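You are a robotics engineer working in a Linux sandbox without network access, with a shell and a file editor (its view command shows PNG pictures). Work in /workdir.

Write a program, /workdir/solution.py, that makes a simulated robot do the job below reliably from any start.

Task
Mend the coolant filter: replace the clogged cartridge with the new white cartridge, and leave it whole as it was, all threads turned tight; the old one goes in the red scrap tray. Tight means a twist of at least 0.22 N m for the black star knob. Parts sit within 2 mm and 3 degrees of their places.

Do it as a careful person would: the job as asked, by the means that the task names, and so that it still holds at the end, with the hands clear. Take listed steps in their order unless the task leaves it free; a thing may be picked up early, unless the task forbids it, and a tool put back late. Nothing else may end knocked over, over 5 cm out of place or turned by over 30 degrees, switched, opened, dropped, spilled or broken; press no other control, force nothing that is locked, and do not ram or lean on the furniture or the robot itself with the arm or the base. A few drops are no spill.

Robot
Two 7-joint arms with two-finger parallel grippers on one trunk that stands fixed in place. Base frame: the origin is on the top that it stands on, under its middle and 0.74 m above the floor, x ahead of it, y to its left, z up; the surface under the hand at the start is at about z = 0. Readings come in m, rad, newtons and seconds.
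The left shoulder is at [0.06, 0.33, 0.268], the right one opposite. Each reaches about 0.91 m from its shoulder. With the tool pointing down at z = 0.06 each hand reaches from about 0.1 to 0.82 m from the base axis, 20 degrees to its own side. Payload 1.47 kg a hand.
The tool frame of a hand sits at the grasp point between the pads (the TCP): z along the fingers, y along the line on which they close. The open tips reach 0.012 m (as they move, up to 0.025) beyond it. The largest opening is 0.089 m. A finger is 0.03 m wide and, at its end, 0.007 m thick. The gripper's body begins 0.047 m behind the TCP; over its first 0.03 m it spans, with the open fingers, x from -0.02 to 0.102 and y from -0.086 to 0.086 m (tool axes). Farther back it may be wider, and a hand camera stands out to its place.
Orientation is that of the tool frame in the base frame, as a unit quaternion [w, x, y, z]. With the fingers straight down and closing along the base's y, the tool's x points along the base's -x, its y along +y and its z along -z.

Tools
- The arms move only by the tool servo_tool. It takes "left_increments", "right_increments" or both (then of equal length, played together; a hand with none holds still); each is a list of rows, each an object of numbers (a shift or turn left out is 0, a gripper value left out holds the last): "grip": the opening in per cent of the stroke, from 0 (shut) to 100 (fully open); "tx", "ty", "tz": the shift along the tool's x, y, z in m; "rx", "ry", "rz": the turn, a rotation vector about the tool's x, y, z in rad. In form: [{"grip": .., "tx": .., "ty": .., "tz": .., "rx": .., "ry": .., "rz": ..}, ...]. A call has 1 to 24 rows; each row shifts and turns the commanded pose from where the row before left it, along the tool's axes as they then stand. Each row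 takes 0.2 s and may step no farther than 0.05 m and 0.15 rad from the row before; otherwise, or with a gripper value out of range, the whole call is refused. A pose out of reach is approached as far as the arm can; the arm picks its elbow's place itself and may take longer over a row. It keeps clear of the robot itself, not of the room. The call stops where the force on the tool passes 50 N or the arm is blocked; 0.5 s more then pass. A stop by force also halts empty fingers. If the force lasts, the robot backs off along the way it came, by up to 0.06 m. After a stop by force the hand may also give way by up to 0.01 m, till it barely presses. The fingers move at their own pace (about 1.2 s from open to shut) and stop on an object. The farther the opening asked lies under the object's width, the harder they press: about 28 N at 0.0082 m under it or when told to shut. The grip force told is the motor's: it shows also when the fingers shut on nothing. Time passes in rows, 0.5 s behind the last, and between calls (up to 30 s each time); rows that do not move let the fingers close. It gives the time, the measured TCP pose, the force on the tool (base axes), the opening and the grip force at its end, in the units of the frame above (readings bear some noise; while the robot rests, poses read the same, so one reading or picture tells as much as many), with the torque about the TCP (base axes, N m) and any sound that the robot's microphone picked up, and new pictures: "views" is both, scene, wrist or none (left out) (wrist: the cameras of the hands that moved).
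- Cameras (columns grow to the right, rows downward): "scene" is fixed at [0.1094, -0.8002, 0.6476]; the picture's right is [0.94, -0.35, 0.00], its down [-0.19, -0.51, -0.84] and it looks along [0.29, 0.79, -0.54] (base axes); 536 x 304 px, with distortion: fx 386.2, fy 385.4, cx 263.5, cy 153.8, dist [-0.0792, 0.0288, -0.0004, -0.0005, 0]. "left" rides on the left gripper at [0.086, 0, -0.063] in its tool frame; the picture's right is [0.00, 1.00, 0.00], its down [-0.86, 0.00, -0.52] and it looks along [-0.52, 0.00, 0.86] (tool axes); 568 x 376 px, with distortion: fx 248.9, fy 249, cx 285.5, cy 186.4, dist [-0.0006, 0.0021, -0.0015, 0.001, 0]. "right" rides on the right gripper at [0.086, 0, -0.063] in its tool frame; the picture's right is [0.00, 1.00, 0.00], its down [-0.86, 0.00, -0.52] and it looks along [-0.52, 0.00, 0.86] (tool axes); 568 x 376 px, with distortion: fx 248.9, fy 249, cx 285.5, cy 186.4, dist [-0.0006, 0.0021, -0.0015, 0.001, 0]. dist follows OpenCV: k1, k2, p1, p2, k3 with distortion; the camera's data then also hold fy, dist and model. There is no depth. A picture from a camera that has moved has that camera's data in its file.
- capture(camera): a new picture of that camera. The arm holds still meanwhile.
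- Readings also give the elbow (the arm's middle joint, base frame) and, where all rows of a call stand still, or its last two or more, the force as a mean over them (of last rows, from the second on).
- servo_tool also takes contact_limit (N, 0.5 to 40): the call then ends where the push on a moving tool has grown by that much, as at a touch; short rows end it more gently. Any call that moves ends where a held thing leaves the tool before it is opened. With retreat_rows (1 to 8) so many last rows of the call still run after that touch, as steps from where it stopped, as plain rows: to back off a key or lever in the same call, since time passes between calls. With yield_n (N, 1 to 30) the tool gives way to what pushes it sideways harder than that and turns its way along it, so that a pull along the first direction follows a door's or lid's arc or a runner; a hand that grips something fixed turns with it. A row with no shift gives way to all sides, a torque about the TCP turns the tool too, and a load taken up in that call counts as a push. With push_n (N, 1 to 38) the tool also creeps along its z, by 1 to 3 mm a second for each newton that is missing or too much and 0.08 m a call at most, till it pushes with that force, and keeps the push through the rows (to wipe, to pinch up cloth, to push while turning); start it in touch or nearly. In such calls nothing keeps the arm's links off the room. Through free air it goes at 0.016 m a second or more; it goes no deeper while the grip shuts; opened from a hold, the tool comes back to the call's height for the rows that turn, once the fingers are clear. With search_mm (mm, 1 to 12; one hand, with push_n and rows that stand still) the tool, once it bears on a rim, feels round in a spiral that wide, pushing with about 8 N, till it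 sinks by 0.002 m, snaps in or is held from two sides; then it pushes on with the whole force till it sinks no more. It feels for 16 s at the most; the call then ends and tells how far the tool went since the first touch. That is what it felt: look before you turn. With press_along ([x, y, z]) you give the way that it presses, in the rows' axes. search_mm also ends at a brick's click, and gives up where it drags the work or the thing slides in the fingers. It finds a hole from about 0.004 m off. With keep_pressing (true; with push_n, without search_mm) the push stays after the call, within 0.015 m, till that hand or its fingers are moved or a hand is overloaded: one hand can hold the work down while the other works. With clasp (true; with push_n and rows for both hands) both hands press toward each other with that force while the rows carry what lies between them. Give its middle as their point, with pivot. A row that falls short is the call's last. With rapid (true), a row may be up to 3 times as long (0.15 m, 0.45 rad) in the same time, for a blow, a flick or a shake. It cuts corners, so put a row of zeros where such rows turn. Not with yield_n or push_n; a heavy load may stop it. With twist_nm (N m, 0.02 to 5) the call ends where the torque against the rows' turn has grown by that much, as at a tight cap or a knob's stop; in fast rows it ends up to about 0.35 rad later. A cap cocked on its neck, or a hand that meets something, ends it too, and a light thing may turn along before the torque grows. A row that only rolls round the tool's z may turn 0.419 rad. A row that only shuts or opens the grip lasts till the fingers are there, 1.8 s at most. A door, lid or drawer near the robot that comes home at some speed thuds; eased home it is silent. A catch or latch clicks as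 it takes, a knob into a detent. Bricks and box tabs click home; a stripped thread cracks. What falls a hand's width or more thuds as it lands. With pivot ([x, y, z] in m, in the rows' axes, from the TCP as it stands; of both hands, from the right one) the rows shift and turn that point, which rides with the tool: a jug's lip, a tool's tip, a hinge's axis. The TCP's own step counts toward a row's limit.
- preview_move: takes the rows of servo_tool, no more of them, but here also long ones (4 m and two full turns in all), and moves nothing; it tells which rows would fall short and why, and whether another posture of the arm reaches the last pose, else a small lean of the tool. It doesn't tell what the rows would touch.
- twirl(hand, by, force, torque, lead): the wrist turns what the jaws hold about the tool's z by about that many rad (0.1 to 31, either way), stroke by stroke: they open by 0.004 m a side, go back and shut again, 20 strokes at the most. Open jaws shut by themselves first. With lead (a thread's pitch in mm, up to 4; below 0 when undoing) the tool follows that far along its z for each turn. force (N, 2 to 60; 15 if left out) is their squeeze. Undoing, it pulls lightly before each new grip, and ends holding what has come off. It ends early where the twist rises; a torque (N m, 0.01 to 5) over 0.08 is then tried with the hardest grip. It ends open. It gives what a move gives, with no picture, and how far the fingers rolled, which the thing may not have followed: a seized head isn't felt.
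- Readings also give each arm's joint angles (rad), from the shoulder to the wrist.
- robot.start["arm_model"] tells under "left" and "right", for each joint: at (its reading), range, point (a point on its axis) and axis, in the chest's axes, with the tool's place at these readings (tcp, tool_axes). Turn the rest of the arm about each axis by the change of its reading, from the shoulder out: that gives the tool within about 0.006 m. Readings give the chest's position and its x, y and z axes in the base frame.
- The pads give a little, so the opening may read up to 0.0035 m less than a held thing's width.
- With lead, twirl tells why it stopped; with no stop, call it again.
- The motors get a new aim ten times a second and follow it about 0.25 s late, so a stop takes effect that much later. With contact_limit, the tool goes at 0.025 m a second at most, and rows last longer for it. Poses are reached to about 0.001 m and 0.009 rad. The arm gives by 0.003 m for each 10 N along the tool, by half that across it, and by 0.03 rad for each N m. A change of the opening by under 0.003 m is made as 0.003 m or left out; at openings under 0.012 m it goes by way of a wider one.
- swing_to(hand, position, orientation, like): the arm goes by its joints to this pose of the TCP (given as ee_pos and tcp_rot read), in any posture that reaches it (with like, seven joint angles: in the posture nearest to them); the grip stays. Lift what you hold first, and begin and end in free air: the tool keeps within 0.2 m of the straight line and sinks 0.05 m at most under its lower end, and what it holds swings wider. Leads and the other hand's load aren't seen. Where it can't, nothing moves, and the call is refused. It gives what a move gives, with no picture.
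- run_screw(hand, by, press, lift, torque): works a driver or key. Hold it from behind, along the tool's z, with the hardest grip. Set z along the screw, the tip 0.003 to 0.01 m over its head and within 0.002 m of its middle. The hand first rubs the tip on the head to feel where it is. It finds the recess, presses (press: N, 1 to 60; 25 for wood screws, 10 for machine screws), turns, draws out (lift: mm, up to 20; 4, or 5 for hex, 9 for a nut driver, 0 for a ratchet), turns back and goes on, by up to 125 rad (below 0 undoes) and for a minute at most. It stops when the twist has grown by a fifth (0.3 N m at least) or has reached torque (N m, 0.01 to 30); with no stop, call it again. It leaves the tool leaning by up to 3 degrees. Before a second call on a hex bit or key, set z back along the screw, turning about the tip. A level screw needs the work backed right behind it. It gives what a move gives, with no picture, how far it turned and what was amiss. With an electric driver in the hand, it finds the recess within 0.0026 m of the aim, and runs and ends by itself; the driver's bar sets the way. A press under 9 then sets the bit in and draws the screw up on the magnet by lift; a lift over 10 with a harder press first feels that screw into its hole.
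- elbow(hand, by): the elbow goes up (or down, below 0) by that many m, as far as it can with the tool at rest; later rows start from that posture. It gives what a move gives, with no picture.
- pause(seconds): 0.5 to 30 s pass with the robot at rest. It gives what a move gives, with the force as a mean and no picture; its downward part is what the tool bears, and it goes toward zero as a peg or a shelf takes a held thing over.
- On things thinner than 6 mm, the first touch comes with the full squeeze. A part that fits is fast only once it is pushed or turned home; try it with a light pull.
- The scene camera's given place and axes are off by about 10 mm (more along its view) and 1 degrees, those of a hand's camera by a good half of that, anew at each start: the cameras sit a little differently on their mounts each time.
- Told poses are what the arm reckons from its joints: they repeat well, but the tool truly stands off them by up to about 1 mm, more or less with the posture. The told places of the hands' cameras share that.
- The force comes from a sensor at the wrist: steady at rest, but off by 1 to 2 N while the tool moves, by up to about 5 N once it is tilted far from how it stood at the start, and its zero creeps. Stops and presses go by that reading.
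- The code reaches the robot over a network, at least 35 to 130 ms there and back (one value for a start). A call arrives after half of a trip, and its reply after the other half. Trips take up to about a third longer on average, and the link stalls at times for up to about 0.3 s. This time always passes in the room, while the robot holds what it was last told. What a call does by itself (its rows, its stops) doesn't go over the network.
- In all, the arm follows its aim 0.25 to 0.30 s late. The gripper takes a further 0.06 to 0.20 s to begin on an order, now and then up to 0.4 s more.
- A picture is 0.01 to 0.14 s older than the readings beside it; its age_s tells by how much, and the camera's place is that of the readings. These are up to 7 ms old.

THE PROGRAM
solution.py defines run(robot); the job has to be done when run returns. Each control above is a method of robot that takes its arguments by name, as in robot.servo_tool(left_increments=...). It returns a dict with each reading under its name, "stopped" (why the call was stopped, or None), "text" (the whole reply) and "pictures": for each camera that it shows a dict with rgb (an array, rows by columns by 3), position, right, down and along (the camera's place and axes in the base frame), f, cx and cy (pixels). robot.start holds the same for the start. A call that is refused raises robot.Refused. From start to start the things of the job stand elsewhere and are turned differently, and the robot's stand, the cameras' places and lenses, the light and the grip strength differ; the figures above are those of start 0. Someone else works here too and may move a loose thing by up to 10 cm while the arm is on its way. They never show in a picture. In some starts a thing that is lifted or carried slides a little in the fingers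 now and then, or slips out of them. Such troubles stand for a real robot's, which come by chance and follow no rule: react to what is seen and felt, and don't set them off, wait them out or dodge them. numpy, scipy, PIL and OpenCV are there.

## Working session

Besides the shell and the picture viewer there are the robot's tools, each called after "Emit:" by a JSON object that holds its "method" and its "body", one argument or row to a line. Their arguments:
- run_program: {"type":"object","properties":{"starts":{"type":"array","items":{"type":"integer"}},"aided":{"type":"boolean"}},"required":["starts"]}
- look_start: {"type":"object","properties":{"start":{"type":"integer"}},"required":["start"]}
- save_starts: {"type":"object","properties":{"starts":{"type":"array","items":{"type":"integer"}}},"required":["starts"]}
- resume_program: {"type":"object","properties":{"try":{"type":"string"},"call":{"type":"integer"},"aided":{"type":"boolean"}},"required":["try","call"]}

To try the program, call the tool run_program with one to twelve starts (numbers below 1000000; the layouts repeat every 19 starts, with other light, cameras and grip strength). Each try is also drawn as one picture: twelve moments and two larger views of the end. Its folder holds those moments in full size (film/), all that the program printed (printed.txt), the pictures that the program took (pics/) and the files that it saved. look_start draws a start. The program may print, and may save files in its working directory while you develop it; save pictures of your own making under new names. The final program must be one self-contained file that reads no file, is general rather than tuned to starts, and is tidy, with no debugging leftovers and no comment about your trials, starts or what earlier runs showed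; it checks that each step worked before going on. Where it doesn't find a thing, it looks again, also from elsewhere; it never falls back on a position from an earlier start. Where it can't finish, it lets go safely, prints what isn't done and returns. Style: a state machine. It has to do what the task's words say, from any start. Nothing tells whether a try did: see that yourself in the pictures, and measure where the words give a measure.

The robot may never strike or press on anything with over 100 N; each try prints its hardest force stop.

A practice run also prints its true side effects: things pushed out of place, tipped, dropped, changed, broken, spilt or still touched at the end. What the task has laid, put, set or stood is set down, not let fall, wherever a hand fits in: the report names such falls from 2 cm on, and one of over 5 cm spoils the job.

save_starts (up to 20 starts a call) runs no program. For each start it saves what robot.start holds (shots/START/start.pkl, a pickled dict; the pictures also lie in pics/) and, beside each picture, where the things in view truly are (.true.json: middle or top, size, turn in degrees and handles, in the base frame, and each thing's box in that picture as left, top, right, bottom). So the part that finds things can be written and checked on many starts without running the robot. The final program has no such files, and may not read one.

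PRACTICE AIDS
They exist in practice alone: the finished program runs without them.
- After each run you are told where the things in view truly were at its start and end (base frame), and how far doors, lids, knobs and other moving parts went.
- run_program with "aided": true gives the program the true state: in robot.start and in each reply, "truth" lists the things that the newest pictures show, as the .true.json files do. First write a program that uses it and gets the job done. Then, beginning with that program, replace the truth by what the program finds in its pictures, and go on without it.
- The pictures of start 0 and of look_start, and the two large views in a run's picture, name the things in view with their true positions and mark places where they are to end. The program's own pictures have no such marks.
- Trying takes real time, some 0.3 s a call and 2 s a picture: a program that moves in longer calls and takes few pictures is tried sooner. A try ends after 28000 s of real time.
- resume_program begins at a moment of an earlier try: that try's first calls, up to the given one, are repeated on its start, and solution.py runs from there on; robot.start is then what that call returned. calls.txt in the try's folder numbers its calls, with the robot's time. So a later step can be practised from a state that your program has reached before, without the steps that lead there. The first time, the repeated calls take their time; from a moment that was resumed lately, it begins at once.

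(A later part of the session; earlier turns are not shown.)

```bash
cd /workdir; ls; wc -l src/*; cat src/build.sh; cat src/p3_job.py | head -420
```

```text
dev
pics
runs
shots
solution.py
src
start0
    5 src/build.sh
   91 src/dbg.py
  584 src/p1_vision.py
  364 src/p2_motion.py
  692 src/p3_job.py
   27 src/x_drop.py
   12 src/x_flip.py
   31 src/x_perch.py
   43 src/x_plant.py
   29 src/x_rod.py
   15 src/x_torque.py
 1893 total
#!/bin/sh
cd /workdir/src
cat p1_vision.py p2_motion.py p3_job.py > ../dev/main.py
cat ../dev/main.py "$@" > ../solution.py
cd ..; python -c "import ast;ast.parse(open('solution.py').read())"; wc -l solution.py


# ---------------------------------------------------------------------------- the job

HOME = np.array([0.27, -0.1, 0.38, 0.0, 0.0])
HOME_JOINTS = [0.85, -0.5, 0.0, 2.0, 0.0, 1.5, -2.3]
STRETCHED = np.array([0.505, -0.192, 0.38, -0.54, 0.0])
STRETCHED_JOINTS = [0.3, 0.0, 0.0, 1.6, 0.0, 1.55, -2.3]
LEFT_PARKING = np.array([0.3, 0.55, 0.4, 1.3])
STATIONS = np.array([HOME[:3], [0.33, -0.4, 0.38], [0.27, 0.12, 0.38]])
OUTPOSTS = np.array([[0.55, -0.5, 0.26], [0.25, -0.62, 0.26]])

# The views for calibration: the roll of the last joint, and where the knob's top lies in the tool frame.
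CLOSEUPS = [(1.3, [0.0, 0.0, 0.11]), (1.3, [0.0, 0.0, 0.04]), (-0.4, [0.03, 0.05, 0.04]), (-0.4, [0.03, -0.05, 0.04]),
            (-2.0, [0.03, -0.05, 0.04]), (-2.0, [0.03, 0.05, 0.04]), (-2.0, [0.0, 0.0, 0.11]),
            (-2.0, [0.0, 0.0, 0.035])]

HOVER = 0.05
SPARE = 0.026
SNUG = 0.002
CARRY = 0.025
CEILING = 0.44
FOUND = 0.6
PATIENCE = 20


class Job:
    """The state machine. Each state does one thing, checks it and returns the next state, or raises Setback."""

    def __init__(self, robot):
        self.robot = robot
        self.troubles = (Setback, robot.Refused, ValueError, cv2.error)
        self.arm, self.left = Arm(robot, 'right'), Arm(robot, 'left')
        self.camera = Camera(self.arm.tool.inverse() @ picture_pose(robot.start['pictures']['right']))
        self.knob = Part('star knob', KNOB, 0.131)
        self.housing = Part('housing', HOUSING, BASE_TOP)
        self.retainer = Part('retainer', RETAINER, 0.101)
        self.old = Part('clogged cartridge', CARTRIDGE, BASE_TOP)
        self.new = Part('new cartridge', CARTRIDGE, BASE_TOP, 'lost')
        self.bench = Bench([self.knob, self.housing, self.retainer, self.old, self.new])
        self.steps = [(self.knob, 'bench'), (self.housing, 'bench'), (self.retainer, 'bench'), (self.old, 'tray'),
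                      (self.new, 'rod'), (self.retainer, 'rod'), (self.housing, 'rod'), (self.knob, 'rod')]
        self.overview, self.closeups = [], []
        self.ready = False
        self.tries = 0
        self.tried = []
        self.grip = self.hold = self.target = None

    @property
    def part(self):
        return self.steps[0][0]

    @property
    def goal(self):
        return self.steps[0][1]

    def run(self):
        state = self.prepare
        while state is not None:
            try:
                state = state()
            except self.troubles as trouble:
                print(f'{self.part.name if self.ready else "survey"}: {trouble}')
                state = self.again(self.reset_posture if isinstance(trouble, OutOfReach) else self.recover)

    def again(self, state):
        self.tries += 1
        return state if self.tries <= PATIENCE else self.give_up

    # ------------------------------------------------------------------------ getting to know the bench

    def prepare(self):
        start = self.left.stance
        self.left.go(at_height(start, max(start[2], LEFT_PARKING[2])))
        self.left.go(np.r_[LEFT_PARKING[:3], start[YAW] + wrap(LEFT_PARKING[YAW] - start[YAW]), 0.0])
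        self.go_home()
        self.arm.open()
        return self.survey

    def survey(self):
        """Looks all round from each station, a little shifted at every new try."""
        bench, headings = self.bench, [(-2.3, 0.35), (-0.75, 0.35), (0.85, 0.35), (2.0, 0.0)]
        self.overview, bench.rod, bench.tray = [], None, None
        for station in STATIONS + 0.04 * min(self.tries, 1) * toward(2.4 * self.tries):
            for roll, pitch in headings:
                self.arm.follow(arc(self.arm.stance, stance_at(station, free_yaw(station) - roll, pitch), 0.0))
                self.overview.append(self.look())
            self.arm.raise_elbow()
            headings.reverse()
        self.camera.balance(self.overview[:4])
        bench.chart(self.overview)
        finds = [find(replace(HOUSING, marks=[]), view, HOME, 0.4, self.base_at, (0,), 6) for view in self.overview]
        ranked, bench.tray = agreed(HOUSING, finds, 0.05), find_tray(self.overview, HOME, 0.5)
        if not ranked or ranked[0][0] < 1.0 or bench.tray is None:
            raise Setback('the filter or the tray is not in sight')
        bench.rod = ranked[0][1].p * [1, 1, 0]
        bench.chart(self.overview)
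        return self.calibrate

    def base_at(self, place):
        return BASE_TOP if lookup(self.bench.to_tall, place) > -0.02 else None

    def calibrate(self):
        """Looks at the knob's insert from all round, to measure both the camera's mount and the rod's place."""
        top, self.closeups = self.bench.rod + KNOB_TOP * UP, []
        for roll, local in CLOSEUPS:
            self.travel(self.clear_above(stance_with(top, local, free_yaw(top) - roll - 0.1 * self.tries, 0.0)))
            self.closeups.append(self.look())
        rings = [(view, brass_ring(view, top)) for view in self.closeups + self.overview]
        top = self.camera.calibrate([(view, ring) for view, ring in rings if ring is not None], top)
        if top is None:
            raise Setback('the views of the knob do not agree')
        self.bench.rod = top * [1, 1, 0]
        return self.take_stock

    def take_stock(self):
        """Finds the new cartridge before anything is taken apart."""
        bench, new, views = self.bench, self.new, self.overview + self.closeups
        for part in bench.parts:
            part.pose = Pose(bench.rod + part.seat * UP)
        bench.tray = find_tray(self.overview, bench.tray.p, 0.2) or bench.tray
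        bench.chart(self.overview)
        rests = new.shape.rests[:1 + self.tries]
        finds = [self.sightings(new, view, HOME, 0.45, rests, 8) for view in views]
        score, new.pose = self.standing_out(new, finds, views)
        if score < FOUND:
            raise Setback('the new cartridge is not in sight')
        new.place = 'bench'
        bench.chart(self.overview)
        self.ready, self.tries, self.overview, self.closeups = True, 0, [], []
        return self.locate

    # ------------------------------------------------------------------------ taking a part

    def locate(self):
        """Looks at the part from just above its grasp, until it is seen where the hand is about to take it."""
        part = self.part
        if part.place == 'lost':
            return self.search
        if abs(self.arm.joints[2]) > 2.0:
            with suppress(self.robot.Refused):
                self.go_home()
        may_draw = part.top < 0.065 and self.tries % 4 < 3
        if may_draw and part.misses(part.pose) > 1:
            return self.draw_clear
        for _ in range(4):
            stance = self.hover_over(part)
            before, pose = part.pose, self.spot(part, self.look())
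            if pose is None:
                part.miss()
                raise Setback('it is not where it was expected')
            part.pose = pose
            if np.linalg.norm(pose.p - before.p) < 0.008 and pose.axis @ before.axis > 0.97:
                return self.draw_clear if may_draw and self.room(stance) < SNUG else self.grasp
        raise Setback('it does not stay in one place')

    def search(self):
        """Looks for the part from all round its last place, then on the rod, and then from farther off."""
        part, bench = self.part, self.bench
        self.arm.open()
        views, finds = [], []
        for count, station in enumerate([part.middle * [1, 1, 0] + 0.24 * UP, *STATIONS, *OUTPOSTS]):
            fresh = self.look_round(station)
            views += fresh
            finds += [self.strays(part, view, station, 0.3, 20) + self.perched(part, view) for view in fresh]
            score, pose = self.standing_out(part, finds, views)
            if score > 2 * FOUND:
                break
            if count == 0 and self.fell_onto_rod(part):
                return self.locate
        if score < FOUND:
            raise Setback('it is nowhere in sight')
        part.place, part.pose = 'bench', pose
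        if self.goal == 'tray' and bench.in_tray(part.middle) and part.misses(pose) > 1:
            self.travel(self.clear_above(stance_at(part.middle + 0.08 * UP, self.arm.stance[YAW])))
            return self.check_tray
        return self.locate

    def draw_clear(self):
        """Sets the fingertips on a low part that lies too close to something, and draws it toward open bench."""
        part, arm = self.part, self.arm
        self.hold, way = part.shape.hold(part.pose), self.bench.way_to_room(part)
        arm.open(0.55 * self.hold.width)
        top = part.pose.outer(UP * self.hold.height) * [1, 1, 0] + part.top * UP
        options = []
        for yaw in part.yaws[0] + ANGLES[::5]:
            behind = top - 0.4 * part.shape.radius * (way @ toward(yaw)) * toward(yaw)
            askew = np.abs(wrap(part.yaws - yaw)).min()
            for pitch in (0.0, 0.4, 0.8):
                tip = [-0.015 * bool(pitch), 0, fingertip(arm.width)]
                options.append((0.5 * askew + pitch, stance_with(behind, tip, yaw, pitch)))
        stance = self.hover(options, 0.02, arm.width)
        if not arm.feel(raised(stance, -0.02), 2, 0.003) or arm.tool.p[2] > stance[2] + 0.012:
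            raise Setback('the fingertips did not meet it')
        start = arm.stance
        arm.press_along(line(start, start + np.r_[DRAW * way, 0, 0], 0.003))
        part.pose = Pose(part.pose.p + 0.8 * DRAW * way, part.pose.R)
        arm.go(raised(arm.stance, HOVER), 0.004)
        return self.again(self.locate)

    def grasp(self):
        part = self.part
        self.reach_round(part)
        if part.place != 'rod':
            share, pose = fit(part.shape, part.pose, self.look(), sliding(part.shape, part.pose), shown=0.3)
            if share < 0.4 or apart(part.shape.middle(pose), part.middle) > 0.005:
                raise Setback('it is no longer between the fingers')
            part.pose = pose
        self.pinch(part)
        return self.unscrew if part is self.knob and part.place == 'rod' else self.lift

    def unscrew(self):
        for _ in range(7):
            stop = self.arm.twirl(by=-31, lead=-PITCH_MM)
            if stop and 'come off' in stop:
                return self.lift
            if stop or apart(self.arm.tool.p, self.bench.rod) > 0.002:
                raise Setback(stop or 'the hand has drifted off the rod')
        raise Setback('it does not come off its thread')

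    def lift(self):
        part, start = self.part, self.arm.stance
        on_rod = part.place == 'rod'
        part.place, self.arm.load = 'hand', self.arm.width
        if on_rod:
            part.seat_yaw = part.yaw
            self.arm.go(raised(start, ROD_TIP + MARGIN - (self.arm.tool @ self.grip).p[2]), 0.02)
        else:
            way_out = self.way_out(start)
            if way_out.any():
                self.arm.go(raised(start, 0.004))
                self.arm.go(raised(start, 0.004) + way_out, 0.01)
            self.arm.go(raised(start, CARRY) + way_out, 0.015)
        self.arm.raise_elbow()
        self.check_hold()
        if self.goal == 'tray':
            return self.discard
        return self.insert if self.goal == 'rod' and self.held_square() else self.set_down

    # ------------------------------------------------------------------------ putting it where it belongs

    def set_down(self):
        """Stands the part on a free spot, as upright as the wrist allows.

        If it has to lie, the spot leaves the wrist room to lean toward the part's top at the next grasp.
        """
        part, skew = self.part, self.skew()
        rest, pitch = landing(part.shape, skew)
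        options = self.placings(part, self.bench.free_spots(10 if rest or abs(pitch) > 0.3 else 3), pitch)
        if rest:
            lean = math.copysign(0.5, wrap(skew + pitch))
            options = [(cost + min(self.crowding(np.r_[stance[:PITCH], lean]), 2), stance) for cost, stance in options]
        stance = self.hover(options, CARRY)
        self.lower(stance)
        pose = self.spot(part, self.look())
        if pose is None:
            part.place = 'lost'
            raise Setback('it is not where it was set down')
        part.pose = pose
        if self.goal == 'bench' and pose.tilt < 0.2:
            return self.advance
        if pose.tilt >= 0.2:
            self.tried.append(stance)
        return self.again(self.locate)

    def discard(self):
        part, bench, skew = self.part, self.bench, self.skew()
        pitch = np.clip(min(-skew, math.copysign(math.pi / 2, skew) - skew, key=abs), *PITCH_RANGE)
        for _ in range(4):
            stance = self.hover(self.placings(part, [(0.0, bench.tray.p + TRAY_FLOOR * UP)], pitch), TRAY_RIM + 0.01)
            before, bench.tray = bench.tray, self.look_for_tray()
            if apart(before.p, bench.tray.p) < 0.02:
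                break
        else:
            raise Setback('the tray does not stay in one place')
        self.lower(stance)
        return self.check_tray

    def check_tray(self):
        part, bench = self.part, self.bench
        pose = self.spot(part, self.look())
        self.travel(self.clear_above(raised(self.arm.stance, 0.1)))
        bench.tray = self.look_for_tray()
        part.pose = pose or part.pose
        if pose is None or not bench.in_tray(part.shape.middle(pose), 0.015):
            raise Setback('it is not in the tray')
        part.place = 'tray'
        return self.advance

    def insert(self):
        """Lowers the part over the rod, and feels for the way on where it catches."""
        part, rod = self.part, self.bench.rod
        over_rod = rod + (ROD_TIP + MARGIN + 0.005) * UP
        stance = self.hover(self.placings(part, [(0.0, over_rod)], 0.0, part.seat_yaw), 0.0)
        if not self.regauge() or not self.held_square():
            return self.set_down
        self.arm.go(stance_with(rod + (ROD_TIP + 0.007) * UP, self.grip.p, stance[YAW], 0.0), 0.01)
        seated = stance_with(rod + part.seat * UP, self.grip.p, stance[YAW], 0.0)
        if not self.arm.feel(raised(seated, -0.006), 3):
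            raise Setback('it met nothing on the rod')
        for _ in range(1 if part is self.knob else 3):
            if self.height_over_seat() > 0.0015:
                self.arm.feel_for_hole()
                self.regauge()
        if self.height_over_seat() > (0.013 if part is self.knob else 0.003):
            raise Setback('it does not go down the rod')
        part.place, part.pose, self.arm.load = 'rod', Pose(rod + part.seat * UP), None
        return self.tighten if part is self.knob else self.check_seat

    def check_seat(self):
        part = self.part
        self.let_go()
        pose = self.on_rod(part, self.look())
        if pose is None or pose.p[2] > part.seat + 0.0025 or pose.tilt > 0.05:
            raise Setback('it does not sit in its place')
        return self.advance

    def tighten(self):
        for _ in range(5):
            if self.arm.twirl(by=31, lead=PITCH_MM, torque=TIGHT):
                break
        self.let_go()
        self.arm.raise_elbow()
        return self.check_knob

    def check_knob(self):
        """Sees that the knob is down on the housing, then takes it anew and feels that it stands up to a twist."""
        knob = self.knob
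        knob.yaw = None
        self.hover_over(knob)
        pose = self.on_rod(knob, self.look())
        if pose is None or pose.p[2] > knob.seat + 0.003:
            raise Setback('it is not down on the housing')
        knob.pose = Pose(self.bench.rod + knob.seat * UP, pose.R)
        self.reach_round(knob)
        self.pinch(knob)
        if 'rose to the torque' not in str(self.arm.twirl(by=1.0, lead=PITCH_MM, torque=PROOF)):
            return self.again(self.tighten)
        self.let_go()
        return self.advance

    def advance(self):
        self.steps.pop(0)
        self.tries, self.tried = 0, []
        return self.locate if self.steps else self.finish

    def finish(self):
        self.arm.go(at_height(self.arm.stance, HOME[2]))
        print('Done: the new cartridge is in, the knob is tight and the clogged cartridge is in the tray.')

    # ------------------------------------------------------------------------ when a step fails

    def recover(self):
        """Gets the hand into free air, and works out where the part has to be taken up again."""
        part = self.part
        if not self.ready:
            return self.prepare
        if part.place == 'hand' and self.arm.load is None:
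            part.place, part.pose = 'lost', self.arm.tool @ self.grip
            if apart(part.pose.p, self.bench.rod) < 0.01:
                part.place, part.pose = 'rod', Pose(self.bench.rod + part.seat * UP)
        elif self.target is not None:
            self.tried.append(self.target)
        if part.place == 'bench':
            part.miss()
        if part.place != 'hand' and self.hold and 0.005 < self.arm.width < self.hold.width + 0.01:
            self.arm.open(self.hold.width + SPARE)
        self.rise()
        if part.place != 'hand':
            return self.locate
        self.check_hold()
        return self.set_down

    def reset_posture(self):
        state = self.recover()
        self.go_home()
        return state

    def give_up(self):
        """Sets down what the hand holds, gets clear and tells what is left to do."""
        for act in (self.put_aside, self.arm.open, self.rise):
            try:
                act()
            except self.troubles as trouble:
                print(f'While letting go: {trouble}')
        places = {'bench': 'off the filter', 'tray': 'into the tray', 'rod': 'onto the filter'}
        left = ', '.join(f'{part.name} {places[goal]}' for part, goal in self.steps)
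        print(f'Not done: {left}, knob tightened.')

    def put_aside(self):
        if self.arm.load:
            try:
                self.rise()
                self.set_down()
            finally:
                if self.arm.load:
                    self.arm.feel(at_height(self.arm.stance, 0.0), 3)

    # ------------------------------------------------------------------------ seeing

    def look(self):
        picture = self.arm.rest(views='wrist')['pictures']['right']
        tool = Pose(self.arm.tool.p, picture_pose(picture).R @ self.camera.told.R.T)
        return View(self.camera, picture, tool, self.arm.width)

    def look_round(self, station):
        """Views to all sides from a station, which is moved into easy reach if it lies outside."""
        reach = np.clip(apart(station, SHOULDER), 0.26, 0.58)
        station = np.r_[SHOULDER - reach * toward(free_yaw(station))[:2], station[2]]
        views = []
        for roll in (-2.1, 0.0, 2.1):
            stance = self.clear_above(stance_at(station, free_yaw(station) - roll - 0.1 * (self.tries % 3), 0.35))
            try:
                if self.arm.reaches(np.vstack(self.route(stance))):
                    self.travel(stance)
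                    views.append(self.look())
            except OutOfReach:
                self.go_home()
        return views
```

```bash
cd /workdir; sed -n 420,700p src/p3_job.py
```

```text
    def look_for_tray(self):
        tray = find_tray([self.look()], self.bench.tray.p, 0.25)
        if tray is None:
            self.travel(self.clear_above(at_height(self.arm.stance, HOME[2]) + [0, 0, 0, 0, 0.35]))
            tray = find_tray([self.look()], self.bench.tray.p, 0.4)
        if tray is None:
            raise Setback('the tray is not in sight')
        return tray

    def sightings(self, part, view, around, span, rests, count):
        found = find(part.shape, view, around[:3], span, self.bench.floor_for(part), rests, count)
        if part.shape is CARTRIDGE:
            found = [(share, pose) for share, pose in found if is_clogged(view, pose) in (None, part is self.old)]
        return found

    def strays(self, part, view, around, span, count):
        """Sightings of a part that may lie anywhere and anyhow."""
        found = self.sightings(part, view, around, span, part.shape.rests, count)
        return [(share * self.bench.novelty(part, pose), pose) for share, pose in found]

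    def perched(self, part, view):
        """Sightings of a part that has landed on top of the housing or a cartridge."""
        shape, found = part.shape, []
        for under in self.bench.perches(part):
            near = find(shape, view, under.middle, 0.06, lambda place: under.top, shape.rests, 3)
            found += [entry for entry in near if apart(shape.middle(entry[1]), under.middle) < under.shape.radius]
        return [(share, pose) for share, pose in found if share > FOUND and apart(pose.p, self.bench.rod) > 0.008]

    def standing_out(self, part, finds, views):
        """The best find, as (score, pose). Bare bench seen in its place counts against it, and so do misses there."""
        def weight(pose):
            points = pose.outer(part.shape.points)
            seen = sum(view.shows(points).sum() for view in views)
            bare = sum(view.shows_bare(points).sum() for view in views) / max(1, seen)
            return (1 - bare) * 0.9 ** part.misses(pose)

        ranked = agreed(part.shape, finds, 0.012)[:100]
        return best_first([(0.0, None)] + [(score * weight(pose), pose) for score, pose in ranked])[0]

    def spot(self, part, view):
        """The part's pose in a close view, at or near its last place, or None."""
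        if part.place == 'rod':
            return self.on_rod(part, view)
        share, pose = fit(part.shape, part.pose, view, sliding(part.shape, part.pose))
        if share > 0.4 and apart(pose.p, part.pose.p) < 0.004:
            share = max(share, FOUND) + 0.08
        share, pose = best_first([(share, pose)] + self.strays(part, view, part.middle, 0.15, 4))[0]
        return pose if share > FOUND else None

    def fell_onto_rod(self, part):
        self.travel(self.clear_above(stance_at(self.bench.rod + 0.2 * UP, free_yaw(self.bench.rod) + 2.0)))
        pose = self.on_rod(part, self.look())
        if pose is not None:
            part.place, part.pose = 'rod', pose
        return pose is not None

    def on_rod(self, part, view):
        """The part's pose if it is on the rod, whether seated, higher up, off centre or askew, or None."""
        shape = part.shape if part.shape.star else replace(part.shape, marks=[])
        guesses = [Pose(self.bench.rod + (part.seat + up) * UP, turn(UP * spin))
                   for up in (0.0, 0.004, 0.008, 0.012) for spin in (np.arange(3) * LOBE / 3 if shape.star else [0.0])]
        shifts = [0.0002 * view.tool.R[:, 0], 0.0005 * view.tool.R[:, 1], 0.004 * UP]
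        found = [fit(shape, guess, view, about(guess.p, guess, shifts, [0.3 * UP])) for guess in guesses]
        for guess in guesses + [Pose(guesses[-1].p + 0.004 * spoke) for spoke in CIRCLE[::10]]:
            freedom = about(shape.middle(guess), guess, np.diag([0.002, 0.002, 0.004]), np.diag([0.08, 0.08, 0.3]))
            share, pose = fit(shape, guess, view, freedom, (12, 8, 5, 3, 2, 2))
            if pose.tilt > 0.04 or 0.003 < apart(pose.p, self.bench.rod) < 0.008:
                found.append((share - 0.15, pose))
        share, pose = best_first(found)[0]
        return pose if share > 0.5 else None

    def regauge(self, least=0.0):
        """Measures how the part sits in the fingers, noting a change of at least that much. Tells if it was seen."""
        view, shape = self.look(), self.part.shape
        held, axes = view.tool @ self.grip, view.tool.R.T
        pads = view.tool.outer(UP * (fingertip(self.hold.width) - 0.01))
        if not shape.star:
            shape = replace(shape, marks=[])

        def fitted(slide, swing, play):
            R = turn(swing * axes[1])
            guess = Pose(pads + R @ (held.p - slide * UP - pads), R @ held.R)
            shifts, turns = axes * [[0.0003 * play], [0.0007], [0.004]], axes * [[0.005], [0.02 * play], [0.2]]
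            return fit(shape, guess, view, about(pads, guess, shifts, turns), (8, 5, 3, 2, 2), 0.3)

        share, pose = best_first(fitted(slide, 0.0, 1) for slide in (0.0, 0.005))[0]
        if share < 0.55:
            slides = np.arange(0.0, shape.height - self.hold.height + 0.012, 0.007)
            loose = best_first(fitted(slide, swing, 8) for slide in slides for swing in (-0.4, -0.2, 0.0, 0.2, 0.4))[0]
            share, pose = loose if loose[0] > max(FOUND, share + 0.2) else (share, pose)
        if share > 0.4 and np.linalg.norm(pose.p - held.p) >= least:
            self.grip = view.tool.inverse() @ pose
        return share > 0.4

    def check_hold(self):
        if self.hold is self.part.shape.standing:
            self.regauge(0.003)

    def held_square(self):
        deep = self.grip.outer(UP * self.hold.height)[2] < fingertip(self.hold.width)
        return self.hold is self.part.shape.standing and self.grip.tilt > math.pi - 0.06 and deep

    def skew(self):
        """How far the held part would lean with the fingers straight down."""
        return 0.0 if self.held_square() else math.atan2(-self.grip.axis[0], -self.grip.axis[2])

    def height_over_seat(self):
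        return (self.arm.tool @ self.grip).p[2] - self.part.seat

    # ------------------------------------------------------------------------ moving

    def body(self, *openings):
        """The hand, at these openings or as it is, and what it holds, as spheres in the tool frame."""
        hands = [hand_spheres(opening) for opening in openings or [self.arm.width]]
        return np.vstack(hands + ([spheres(self.grip.outer(self.part.shape.points))] if self.arm.load else []))

    def room(self, stance, *openings):
        """How much room there is on the way down to a stance; without openings, also for closing on the part there."""
        body = self.body(*openings or (self.hold.width, self.hold.width + SPARE))
        return self.bench.clearance(line(raised(stance, 0.14), stance, 0.02), body, self.bench.columns(self.part))

    def crowding(self, stance, *openings):
        room = self.room(stance, *openings)
        return 50 * max(MARGIN - room, 0) + 2 * (room < SNUG) if room > -0.03 else math.inf

    def clear_above(self, stance):
        return at_height(stance, np.clip(self.bench.skyline(stance[None], self.body(), 0.0)[0], stance[2], CEILING))

    def route(self, goal):
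        """Legs that lead to a stance: up, across with the wrist nearly upright, and down. A load is carried low."""
        start = self.arm.stance
        if apart(start, goal) < 0.02 and np.linalg.norm((goal - start)[YAW:]) < 0.4:
            return [line(start, goal, 0.02)]
        first, last = (np.r_[stance[:PITCH], np.clip(stance[PITCH], -0.35, 0.35)] for stance in (start, goal))
        ways = []
        for bow in (0.0, -0.05, 0.05, -0.1, 0.1):
            path = np.vstack([start, line(start, first), arc(first, last, bow), line(last, goal)])
            least = self.bench.skyline(path, self.body(), CARRY - MARGIN if self.arm.load else 0.08)
            least[[0, -1]] = np.maximum(least[[0, -1]], [start[2], goal[2]])
            rows = np.abs(np.arange(len(path)) - np.arange(len(path))[:, None])
            path[:, 2] = (least - (0.03 if self.arm.load else 0.0) * np.maximum(rows - 1, 0)).max(1)
            over = np.sum(self.bench.to_known(path[:, :3]) < 0.02) if self.arm.load else 0
            ways.append((-sum(stance[2] + strain(stance) / 10 for stance in path) - 0.1 * over, path))
        path = best_first(ways)[0][1]
        path[:, 2] = np.minimum(path[:, 2], CEILING)
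        return [line(start, path[0]), path[1:], line(path[-1], goal)]

    def travel(self, goal):
        """Follows the route, by feel where it is tight."""
        legs, body, columns = self.route(goal), self.body(), self.bench.columns(self.part)
        for leg in legs:
            if len(legs) == 1 or np.abs(leg[-1] - self.arm.stance).max() > 0.003:
                options = {'contact_limit': 8} if self.bench.clearance(leg, body, columns) < 0.003 else {}
                if self.arm.follow(leg, **options):
                    raise Setback('the hand met something on its way')
                if leg[-1, 2] > 0.12:
                    self.arm.raise_elbow()

    def hover(self, options, height, *openings):
        """Goes to that height over the best (cost, stance) that is clear, in reach and unlike those that failed."""
        unreached, self.target = [], None
        scored = [(-cost - self.crowding(stance, *openings) - strain(stance) - 0.7 * likes(stance, self.tried), stance)
                  for cost, stance in options]
        for score, stance in best_first(scored):
            if score > -math.inf and len(unreached) < 25 and not likes(stance, unreached):
                above = self.clear_above(raised(stance, height))
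                if self.arm.reaches(np.vstack(self.route(above) + [stance])):
                    self.target, self.part.yaw = stance, stance[YAW]
                    self.travel(above)
                    return stance
                unreached.append(stance)
        raise OutOfReach('there is no clear way to the place')

    def yaw_cost(self, yaw, wanted):
        return 0.0 if wanted is None else 0.15 * min(abs(wrap(yaw - wanted)), 1.5)

    def grasps(self, part):
        """The ways to take a part as it rests, as (cost, stance). Those that call for a regrasp cost more."""
        shape, pose, hold = part.shape, part.pose, part.shape.hold(part.pose)
        pitches = (0.0, -0.26, 0.26, PITCH_RANGE[0], 0.5, 0.8, PITCH_RANGE[1])
        if hold is shape.standing:
            pitches = pitches[:1] if part.place == 'rod' else pitches[:4]
        point = pose.outer(UP * hold.height)
        floor = part.points[:, 2].min()
        options = []
        for pitch in pitches:
            sink = 0.015 * abs(math.sin(pitch)) + 0.01 * math.cos(pitch)
            lack = max(0.0, 1 - (point[2] - floor - hold.ledge - 0.002) / sink)
            local = [-0.015 * lack * np.sign(pitch), 0, fingertip(hold.width) - 0.01 * (1 - lack)]
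            for yaw in part.yaws:
                skew = wrap(math.atan2(pose.axis @ toward(yaw), pose.axis[2]) - pitch)
                rest, release = landing(shape, skew)
                left = 0.0 if self.goal == 'tray' else rest + abs(abs(skew + release) - rest)
                cost = left + 0.5 * lack + 0.15 * abs(pitch) + 0.4 * (hold is shape.standing and pitch != 0)
                options.append((cost + self.yaw_cost(yaw, part.yaw), stance_with(point, local, yaw, pitch)))
        return options

    def hover_over(self, part):
        self.hold = part.shape.hold(part.pose)
        opening = min(self.hold.width + SPARE, STROKE)
        if abs(self.arm.width - opening) > 0.004:
            self.arm.open(opening)
        return self.hover(self.grasps(part), HOVER)

    def placings(self, part, spots, pitch, yaw=None):
        """The ways to bring the held part down onto one of the (cost, place) spots, as (cost, stance)."""
        R = attitudes(np.array([0, 0, 0, 0, pitch]))
        corners = np.array([[x, 0, fingertip(self.arm.width)] for x in (-0.015, 0.015)])
        lowest = (np.vstack([self.grip.outer(part.shape.points), corners]) @ R[2]).min()
        middle = part.shape.middle(self.grip)
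        up = (middle @ R[2] - lowest) * UP
        return [(cost + self.yaw_cost(option, yaw), stance_with(place + up, middle, option, pitch))
                for cost, place in spots for option in (yaw or 0.0) + ANGLES[::3]]

    def reach_round(self, part):
        if self.arm.feel(self.hover_over(part), 5, 0.005):
            raise Setback('the fingers met something on the way down')

    def pinch(self, part):
        self.arm.shut()
        if not -0.005 < self.arm.width - self.hold.width < 0.005:
            raise Setback('the fingers did not close on it as they should')
        self.grip = self.arm.tool.inverse() @ part.pose
        self.grip.p[1] -= self.grip.outer(UP * self.hold.height)[1]

    def way_out(self, start):
        """The shift that a part needs, if any, to come out from under something before it is lifted."""
        body, columns = self.body(), self.bench.columns()
        shifts = [np.zeros(5)] + [np.r_[0.025 * spoke, 0, 0] for spoke in CIRCLE[::5]]
        way_up = line(raised(start, 0.03), raised(start, 0.12), 0.015)
        rooms = [self.bench.clearance(way_up + shift, body, columns) for shift in shifts]
        return shifts[0] if rooms[0] > 0.003 else shifts[int(np.argmax(rooms))]

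    def lower(self, stance):
        """Lowers the part until it rests, and lets go."""
        part = self.part
        self.arm.go(raised(stance, CARRY))
        touched = self.arm.feel(raised(stance, -0.012), 3, 0.003)
        if not touched or self.arm.tool.p[2] > stance[2] + 0.018:
            self.bench.blocked.append(part.shape.middle(self.arm.tool @ self.grip))
            raise Setback('it did not come to rest where it should')
        pose = self.arm.tool @ self.grip
        rest = min(np.radians(part.shape.rests), key=lambda tilt: abs(tilt - pose.tilt))
        middle = part.shape.middle(pose)
        heading = math.atan2(pose.axis[1], pose.axis[0]) if rest else math.atan2(pose.R[1, 0], pose.R[0, 0])
        floor = self.bench.floor_for(part)(middle) or 0.0
        part.place, part.pose = 'bench', part.shape.resting(middle, floor, rest, heading)
        self.let_go()

    def let_go(self):
        self.arm.open(self.hold.width + SPARE)
        with suppress(OutOfReach):
            self.arm.go(self.clear_above(raised(self.arm.stance, HOVER)), 0.02)

    def rise(self, height=0.25):
        start = self.arm.stance
        with suppress(OutOfReach):
            self.arm.feel(at_height(start, max(start[2], height)), 10, 0.005)

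    def go_home(self):
        """Returns to the usual posture. A twisted shoulder is first unwound with the upper arm upright."""
        home, stretched = (raised(stance, 0.05 * bool(self.arm.load)) for stance in (HOME, STRETCHED))
        self.rise(home[2])
        if abs(self.arm.joints[2]) > 1.2:
            with suppress(OutOfReach):
                self.arm.follow(arc(self.arm.stance, stretched, 0.0))
            self.arm.swing(stretched, STRETCHED_JOINTS)
        self.arm.swing(home, HOME_JOINTS)


def run(robot):
    Job(robot).run()
```

```bash
cd /workdir; cat src/p2_motion.py; cat src/x_rod.py; cat /tmp/sub.py
```

```text
# ---------------------------------------------------------------------------- stances and the arm
#
# A stance is an array (x, y, z, yaw, pitch) for the TCP. The fingers close along a level line; with
# pitch 0 they point down, and a pitch over 0 leans the wrist toward the yaw, with the camera on top.

SHOULDER = np.array([0.06, -0.33])
STROKE = 0.089
PITCH_RANGE = (-0.5, 1.13)
YAW, PITCH = 3, 4


def attitudes(stances):
    return Rotation.from_euler('ZY', stances[..., YAW:] + [0, math.pi]).as_matrix()


def pose_of(stance):
    return Pose(stance[:3], attitudes(stance))


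def free_yaw(place):
    """The yaw at which the last joint stands in the middle of its range."""
    return math.atan2(place[1] - SHOULDER[1], place[0] - SHOULDER[0]) - math.pi


def stance_at(point, yaw, pitch=0.0):
    return np.array([*point, free_yaw(point) + wrap(yaw - free_yaw(point)), pitch])


def stance_with(point, local, yaw, pitch):
    """The stance that brings a point of the tool frame to a point of the base frame."""
    return stance_at(point - attitudes(np.array([0, 0, 0, yaw, pitch])) @ local, yaw, pitch)


def raised(stance, by):
    return stance + [0, 0, by, 0, 0]


def at_height(stance, z):
    return raised(stance, z - stance[2])


def landing(shape, skew):
    """The most upright rest that the wrist can give a part that leans by skew in the hand, and the pitch for it."""
    for rest in np.radians(shape.rests):
        wanted = min(wrap(rest - skew), wrap(-rest - skew), key=lambda angle: abs(angle - np.mean(PITCH_RANGE)))
        pitch = np.clip(wanted, *PITCH_RANGE)
        if abs(wanted - pitch) < (0.1 if rest else shape.steady):
            break
    return rest, pitch


def likes(stance, others):
    """How many of the other stances are much the same."""
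    return sum(np.linalg.norm((stance - other) * [8, 8, 0, 1, 2]) < 0.45 for other in others)


def line(start, goal, step=0.03):
    change = goal - start
    count = math.ceil(max(np.linalg.norm(change[:3]) / step, np.linalg.norm(change[YAW:]) / 0.12, 1))
    return np.linspace(start, goal, count + 1)[1:]


def arc(start, goal, bow):
    """A path round the shoulder, bowed outward by that much half way."""
    ends = [np.array([apart(s, SHOULDER), free_yaw(s), *s[2:]]) for s in (start, goal)]
    change = ends[1] - ends[0]
    length = math.hypot(change[0], change[1] * max(ends[0][0], ends[1][0])) + math.pi * abs(bow)
    count = math.ceil(max(length / 0.025, np.linalg.norm(change[YAW:]) / 0.12, 1))
    path = np.linspace(*ends, count + 1)[1:]
    reach = path[:, 0] + bow * np.sin(np.linspace(0, math.pi, count + 1)[1:])
    path[:, :2] = SHOULDER - reach[:, None] * np.c_[np.cos(path[:, 1]), np.sin(path[:, 1])]
    return path


def strain(stance):
    """A cost that grows as the wrist nears the ends of its reach or of its last joint, or bends backward."""
    reach = apart(pose_of(stance).outer(-0.27 * UP), SHOULDER)
    roll = free_yaw(stance) - stance[YAW]
    bend = stance[PITCH] * math.cos(roll)
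    return (15 * max(0.18 - reach, reach - 0.6, 0) + 3 * max(abs(roll) - 2.5, 0) + 0.03 * abs(roll + 2.0)
            + 2.5 * max(bend - 0.4, 0))


def hand_spheres(opening):
    """The hand and the wrist as spheres (x, y, z, radius) in the tool frame."""
    tip, side = fingertip(opening), opening / 2
    finger = np.array([[-0.009, side + 0.003, tip - 0.006, 0.006], [0.009, side + 0.003, tip - 0.006, 0.006],
                       [-0.007, side + 0.005, tip - 0.022, 0.009], [0.007, side + 0.005, tip - 0.022, 0.009],
                       [0, side + 0.01, tip - 0.045, 0.017], [0, side + 0.019, tip - 0.075, 0.024]])
    body = [[0, 0, -0.092, 0.045], [0, 0, -0.14, 0.047], [0, 0, -0.19, 0.05], [0, 0, -0.24, 0.055], [0, 0, -0.3, 0.09],
            [0.05, 0, -0.095, 0.03], [0.08, 0, -0.07, 0.028]]
    return np.vstack([finger, finger * [1, -1, 1, 1], body])


def spheres(points):
    return np.c_[points[::5], np.full(len(points[::5]), 0.002)]


class Arm:
    """One arm. It reckons the commanded pose from its own rows and keeps it near the measured one."""

    def __init__(self, robot, side):
        self.robot, self.side = robot, side
        self.load = None
        self.aim = Pose([0, 0, 0])
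        self.note(robot.start, 1.0)

    def note(self, reply, trust):
        self.reply = reply
        w, x, y, z = reply[f'{self.side}_tcp_rot']
        self.tool = Pose(reply[f'{self.side}_ee_pos'], Rotation.from_quat([x, y, z, w]).as_matrix())
        self.width = reply[f'{self.side}_width']
        self.joints = reply[f'{self.side}_joint angles']
        self.aim = self.aim.nudged(trust * self.aim.twist_to(self.tool))
        if self.load and (self.width < 0.5 * self.load or 'left the tool' in str(reply.get('stopped'))):
            self.load, self.aim = None, self.tool
            raise Setback('it slipped out of the fingers')
        return reply

    @property
    def stance(self):
        across = self.aim.R[:, 1]
        near = free_yaw(self.aim.p) - self.joints[6]
        yaw = near + wrap(math.atan2(-across[0], across[1]) - near)
        return np.array([*self.aim.p, yaw, math.atan2(-self.aim.axis @ toward(yaw), -self.aim.axis[2])])

    def rows(self, stances):
        poses = [self.aim] + [pose_of(stance) for stance in stances]
        steps = [Pose([0, 0, 0]).twist_to(a.inverse() @ b) for a, b in zip(poses, poses[1:])]
        return [dict(zip(('tx', 'ty', 'tz', 'rx', 'ry', 'rz'), map(float, step))) for step in steps]

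    def servo(self, rows, **options):
        return self.robot.servo_tool(**{f'{self.side}_increments': rows}, **options)

    def reaches(self, stances):
        picks = np.unique(np.linspace(0, len(stances) - 1, 24).round().astype(int))
        reply = self.robot.preview_move(**{f'{self.side}_increments': self.rows(stances[picks])})
        return 'every row is in reach' in reply['text']

    def follow(self, stances, **options):
        """Moves through the stances. Tells whether a touch ended the move."""
        for first in range(0, len(stances), 24):
            chunk = stances[first:first + 24]
            reply = self.servo(self.rows(chunk), **options)
            self.aim = pose_of(chunk[-1])
            short = np.linalg.norm(reply[f'{self.side}_ee_pos'] - self.aim.p) > 0.005
            self.note(reply, 1.0 if reply['stopped'] or short else 0.25)
            if reply['stopped'] and 'contact_limit' in options:
                return True
            if reply['stopped']:
                raise Setback(reply['stopped'])
            if short:
                raise OutOfReach('the arm fell short')
        return False

    def go(self, goal, step=0.03):
        self.follow(line(self.stance, goal, step))

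    def feel(self, goal, limit, step=0.004):
        return self.follow(line(self.stance, goal, step), contact_limit=limit)

    def rest(self, **options):
        return self.note(self.servo([{}], **options), 0.0)

    def open(self, opening=STROKE):
        self.load = None
        self.note(self.servo([{'grip': min(100.0, 100 * opening / STROKE)}]), 1.0)

    def shut(self):
        self.note(self.servo([{'grip': 0}]), 0.1)

    def twirl(self, **options):
        return self.note(self.robot.twirl(hand=self.side, **options), 1.0)['stopped']

    def feel_for_hole(self):
        self.note(self.servo([{}] * 3, push_n=6, search_mm=4), 1.0)

    def press_along(self, stances):
        self.note(self.servo(self.rows(stances), push_n=3, press_along=(-UP @ self.aim.R).tolist()), 1.0)

    def swing(self, stance, like):
        x, y, z, w = map(float, Rotation.from_matrix(attitudes(stance)).as_quat())
        reply = self.robot.swing_to(hand=self.side, position=stance[:3].tolist(), orientation=[w, x, y, z], like=like)
        self.note(reply, 1.0)

    def raise_elbow(self):
        if abs(self.joints[2]) > 0.45:
            self.note(self.robot.elbow(hand=self.side, by=0.3), 0.5)


# ---------------------------------------------------------------------------- the bench

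CELL = 0.005
GRID = level_grid([-0.14, -0.8], [0.8, 0.5], CELL)
LOW = 0.06
SLOPE = ((0.03, 0.13), (0.065, 0.2), (0.1, 0.28))
MARGIN = 0.015
DRAW = 0.045

# The robot's own stand, as upright columns (x, y, radius, bottom, top): arm bases, camera post, its bracket and pole.
STAND = np.array(
    [[0.06, y, 0.07, 0.0, 0.32] for y in (-0.33, 0.33)] + [[0, 0, 0.05, 0.0, 0.045], [0, 0, 0.03, 0.0, 0.11]]
    + [[x, 0, 0.03, 0.075, 0.11] for x in (-0.08, -0.04, 0.02, 0.04)]
    + [[0.055, y, 0.015, 0.075, 0.11] for y in (-0.015, 0.015)]
    + [[-0.25 * (z - 0.08), 0, 0.03, z, z + 0.04] for z in np.arange(0.1, 0.7, 0.04)])


def disc(diameter):
    size = round(diameter / CELL) | 1
    return cv2.getStructuringElement(cv2.MORPH_ELLIPSE, (size, size))


def distance_to(mask):
    """For each cell the distance to the marked ones, below 0 among them."""
    outside, inside = (cv2.distanceTransform(cells.astype(np.uint8), cv2.DIST_L2, cv2.DIST_MASK_PRECISE)
                       for cells in (~mask, mask))
    return (outside - inside) * CELL


def opened(mask, diameter):
    return cv2.morphologyEx(mask.astype(np.uint8), cv2.MORPH_OPEN, disc(diameter))


def lookup(chart, points):
    index = np.clip(np.round((points[..., :2] - GRID[0, 0, :2]) / CELL).astype(int), 0, np.array(chart.shape) - 1)
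    return chart[index[..., 0], index[..., 1]]


def front_normal(mask):
    """The direction into the marked area across its longest straight edge that faces the robot."""
    edge = GRID[mask & ~lookup(mask, GRID - [CELL, 0, 0]) & (np.abs(GRID[..., 1] + 0.07) < 0.35)]
    bins = np.arange(-0.2, 1.0, CELL)
    return max((toward(angle) for angle in np.radians(range(-40, 41, 2))),
               key=lambda normal: np.convolve(np.histogram(edge @ normal, bins)[0], [1, 2, 1]).max())


def gap(sideways, upward):
    """The signed distance to an upright body, from the distances to its side and to its top or bottom."""
    return np.hypot(np.maximum(sideways, 0), np.maximum(upward, 0)) + np.minimum(np.maximum(sideways, upward), 0)


class Bench:
    """What stands where: a chart of the bench from the survey, and the filter, the tray and the parts on it."""

    def __init__(self, parts):
        self.parts = parts
        self.rod = self.tray = None
        self.blocked = []

    def chart(self, views):
        """Charts all that is not seen to be bare bench as being in the way.

        Narrow things count as low; the wide leaflet rises away from its front edge.
        """
        seen = sum(view.shows(GRID) for view in views)
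        bare = sum(view.shows_bare(GRID) for view in views) >= np.clip(seen // 2, 1, 2)
        for part in self.loose():
            bare |= np.linalg.norm((GRID - part.middle)[..., :2], axis=2) < part.shape.radius + 0.015
        _, labels, stats, _ = cv2.connectedComponentsWithStats(bare.astype(np.uint8), connectivity=4)
        covered = labels != 1 + stats[1:, cv2.CC_STAT_AREA].argmax()
        self.to_covered = distance_to(covered)
        covered &= (GRID[..., 0] > 0.12) & (self.to_known(GRID) > 0.025)
        tall = covered & (cv2.dilate(opened(covered, 0.17), disc(0.09)) > 0)
        self.to_tall = distance_to(tall)
        back = front_normal(tall)
        self.layers = [distance_to(opened(covered, 0.025) > 0)]
        self.layers += [distance_to(tall & lookup(tall, GRID - depth * back)) for depth, _ in SLOPE]

    def in_tray(self, points, margin=0.0):
        return np.all(np.abs(self.tray.inner(points)[..., :2]) < TRAY_SIZE / 2 - margin, -1)

    def columns(self, skip=None):
        """All known things as columns, but for one part; to skip a part on the rod leaves out the whole stack."""
        columns = list(STAND) + [[*place[:2], 0.03, 0.0, LOW] for place in self.blocked]
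        if self.rod is not None:
            columns += [[*self.rod[:2], 0.07, 0.0, 0.012], [*self.rod[:2], 0.055, 0.0, BASE_TOP + 0.003]]
            if skip is None or skip.place != 'rod':
                columns.append([*self.rod[:2], 0.005, 0.0, ROD_TIP])
                columns += [[*self.rod[:2], part.shape.radius, 0.0, part.seat + part.shape.height]
                            for part in self.parts if part.place == 'rod']
        if self.tray is not None:
            rim = CIRCLE[:, :2] / np.abs(CIRCLE[:, :2]).max(1, keepdims=True) * TRAY_SIZE / 2
            columns += [[x, y, 0.006, 0.0, TRAY_RIM] for x, y, _ in self.tray.outer(np.c_[rim, np.zeros(len(rim))])]
        for part in self.loose(skip):
            spread = np.linalg.norm((part.points - part.middle)[:, :2], axis=1).max()
            columns.append([*part.middle[:2], spread, 0.0, part.top])
        return np.array(columns)

    def to_known(self, points):
        """The distance, seen from above, to the nearest known thing."""
        distances = (np.hypot(points[..., 0] - x, points[..., 1] - y) - radius for x, y, radius, _, _ in self.columns())
        nearest = reduce(np.minimum, distances)
        return nearest if self.tray is None else np.where(self.in_tray(points), 0.0, nearest)

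    def offsets(self, stances, spheres, columns):
        """For spheres that ride on the tool: how far the middle of each is beside, under and over each thing."""
        middles = stances[:, None, :3] + np.einsum('nij,kj->nki', attitudes(stances), spheres[:, :3])
        x, y, z = np.moveaxis(middles[..., None], -2, 0)
        beside = [np.hypot(x - columns[:, 0], y - columns[:, 1]) - columns[:, 2]]
        beside += [lookup(layer, middles) for layer in self.layers]
        tops = [LOW] + [top for _, top in SLOPE]
        return np.dstack(beside), np.r_[columns[:, 3], np.zeros(len(tops))] - z, z - np.r_[columns[:, 4], tops]

    def clearance(self, stances, spheres, columns):
        """How near the spheres come to anything, over all the stances."""
        beside, under, over = self.offsets(stances, spheres, columns)
        return (gap(beside, np.maximum(under, over)) - spheres[:, 3:]).min()

    def skyline(self, stances, spheres, floor):
        """For each stance, the least height at which the spheres pass over everything and over that floor."""
        beside, _, over = self.offsets(stances, spheres, np.vstack([self.columns(), [0.0, 0.0, 2.0, 0.0, floor]]))
        room = spheres[:, 3:] + MARGIN
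        return stances[:, 2] + np.where(beside < room, room - over, -1.0).max((1, 2))

    def loose(self, skip=None):
        return [part for part in self.parts if part is not skip and part.place in ('bench', 'tray')]

    def perches(self, part):
        """The other parts that stand upright with a wide top in the open."""
        stack = sorted((other for other in self.parts if other.place == 'rod'), key=lambda other: other.top)
        return [other for other in stack[-1:] + self.loose(part) if other.shape.radius > 0.02 and other.pose.tilt < 0.2]

    def novelty(self, part, pose):
        """A weight for a find: 1 on what is charted as free, less where something else is known to be."""
        points, middle = pose.outer(part.shape.points), part.shape.middle(pose)
        taken = any(apart(other.middle, middle) < other.shape.radius + 0.005 for other in self.loose(part))
        return 0.5 if taken else 0.5 + 0.5 * np.mean((lookup(self.to_covered, points) > 0) | self.in_tray(points))

    def floor_for(self, part):
        """A function that gives the height on which the part would rest at a place, or None if it can't be there."""
        taken = [(column[:2], column[2]) for column in STAND if column[3] == 0] + [(self.rod, 0.04)]
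        taken += [(twin.middle, twin.shape.radius) for twin in self.loose(part) if twin.shape is part.shape]

        def floor_at(place):
            if lookup(self.to_tall, place) < -0.02 or any(apart(place, middle) < radius for middle, radius in taken):
                return None
            return TRAY_FLOOR if self.tray is not None and self.in_tray(place) else 0.0
        return floor_at

    def way_to_room(self, part):
        """The level direction in which a part gains the most room and comes within easier reach."""
        start, columns = stance_at(part.middle, 0.0), self.columns(part)
        body = spheres(pose_of(start).inner(part.points))

        def merit(way):
            steps = line(start, start + np.r_[DRAW * way, 0, 0], DRAW / 3)
            return sum(self.clearance(step[None], body, columns) - max(abs(apart(step, SHOULDER) - 0.43) - 0.2, 0)
                       for step in steps)
        return max(CIRCLE[::3], key=merit)

    def free_spots(self, count):
        """Places to set a part down, as (cost, place): bare all round, in easy reach and near the filter."""
        places = GRID[::4, ::4].reshape(-1, 3)
        room = np.minimum(lookup(self.to_covered, places), self.to_known(places))
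        reach = np.linalg.norm(places[:, :2] - SHOULDER, axis=1)
        cost = 12 * np.maximum(0.11 - room, 0) + 8 * np.maximum(np.abs(reach - 0.41) - 0.14, 0)
        cost += 0.5 * np.linalg.norm((places - self.rod)[:, :2], axis=1) + 100 * ((room < 0.05) | (places[:, 0] < 0.18))
        spots = []
        for _ in range(count):
            spots.append((cost.min(), places[cost.argmin()]))
            cost[np.linalg.norm(places - spots[-1][1], axis=1) < 0.07] = np.inf
        return spots

class Trial(Dev):
    """lets parts fall over or near the rod and the tray"""
    def __init__(s, robot):
        super().__init__(robot)
        rng = np.random.default_rng(int(robot.start['pictures']['right']['rgb'].astype(np.int64).sum()))
        arm = s.arm; plain = arm.follow; s.drops = {}
        def follow(stances, **options):
            key = (s.part.name, s.goal)
            if arm.load and s.drops.get(key, 0) < 1 and s.state in ('lift', 'insert', 'discard', 'set_down'):
                near = np.array([apart(st, s.bench.rod) < 0.012 or (s.goal == 'tray' and s.bench.in_tray(st[:3])) for st in stances])
                hits = np.nonzero(near & (rng.random(len(stances)) < (0.1 if options else 0.2)))[0]
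                if len(hits):
                    k = hits[0]; lo = max(0, k - 18)
                    if lo and plain(stances[:lo], **options): return True
                    part = stances[lo:k + 2]; rows = arm.rows(part)
                    rows[k - lo]['grip'] = min(100.0, 100 * (arm.width + 0.008) / STROKE)
                    arm.servo(rows, **options); arm.aim = pose_of(part[-1]); s.drops[key] = 1
                    print('  DROP', s.part.name, s.state, stances[k].round(3))
                    load = arm.load; arm.load = None
                    arm.note(s.robot.pause(seconds=1.0), 1.0); arm.load = load
                    arm.shut()
                    print('  DROP failed: still held')
                    if len(stances) > k + 2: return plain(stances[k + 2:], **options)
                    return False
            return plain(stances, **options)
        arm.follow = follow
    def again(s, state):
        return super().again(state) if s.arm.reply['t'] < 2200 else s.give_up
def sub(f,a,b,n=1):
    f='/workdir/src/'+f
    s=open(f).read(); assert s.count(a)>=1,(f,a); open(f,'w').write(s.replace(a,b) if n==0 else s.replace(a,b,n))
V,M,J='p1_vision.py','p2_motion.py','p3_job.py'
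```

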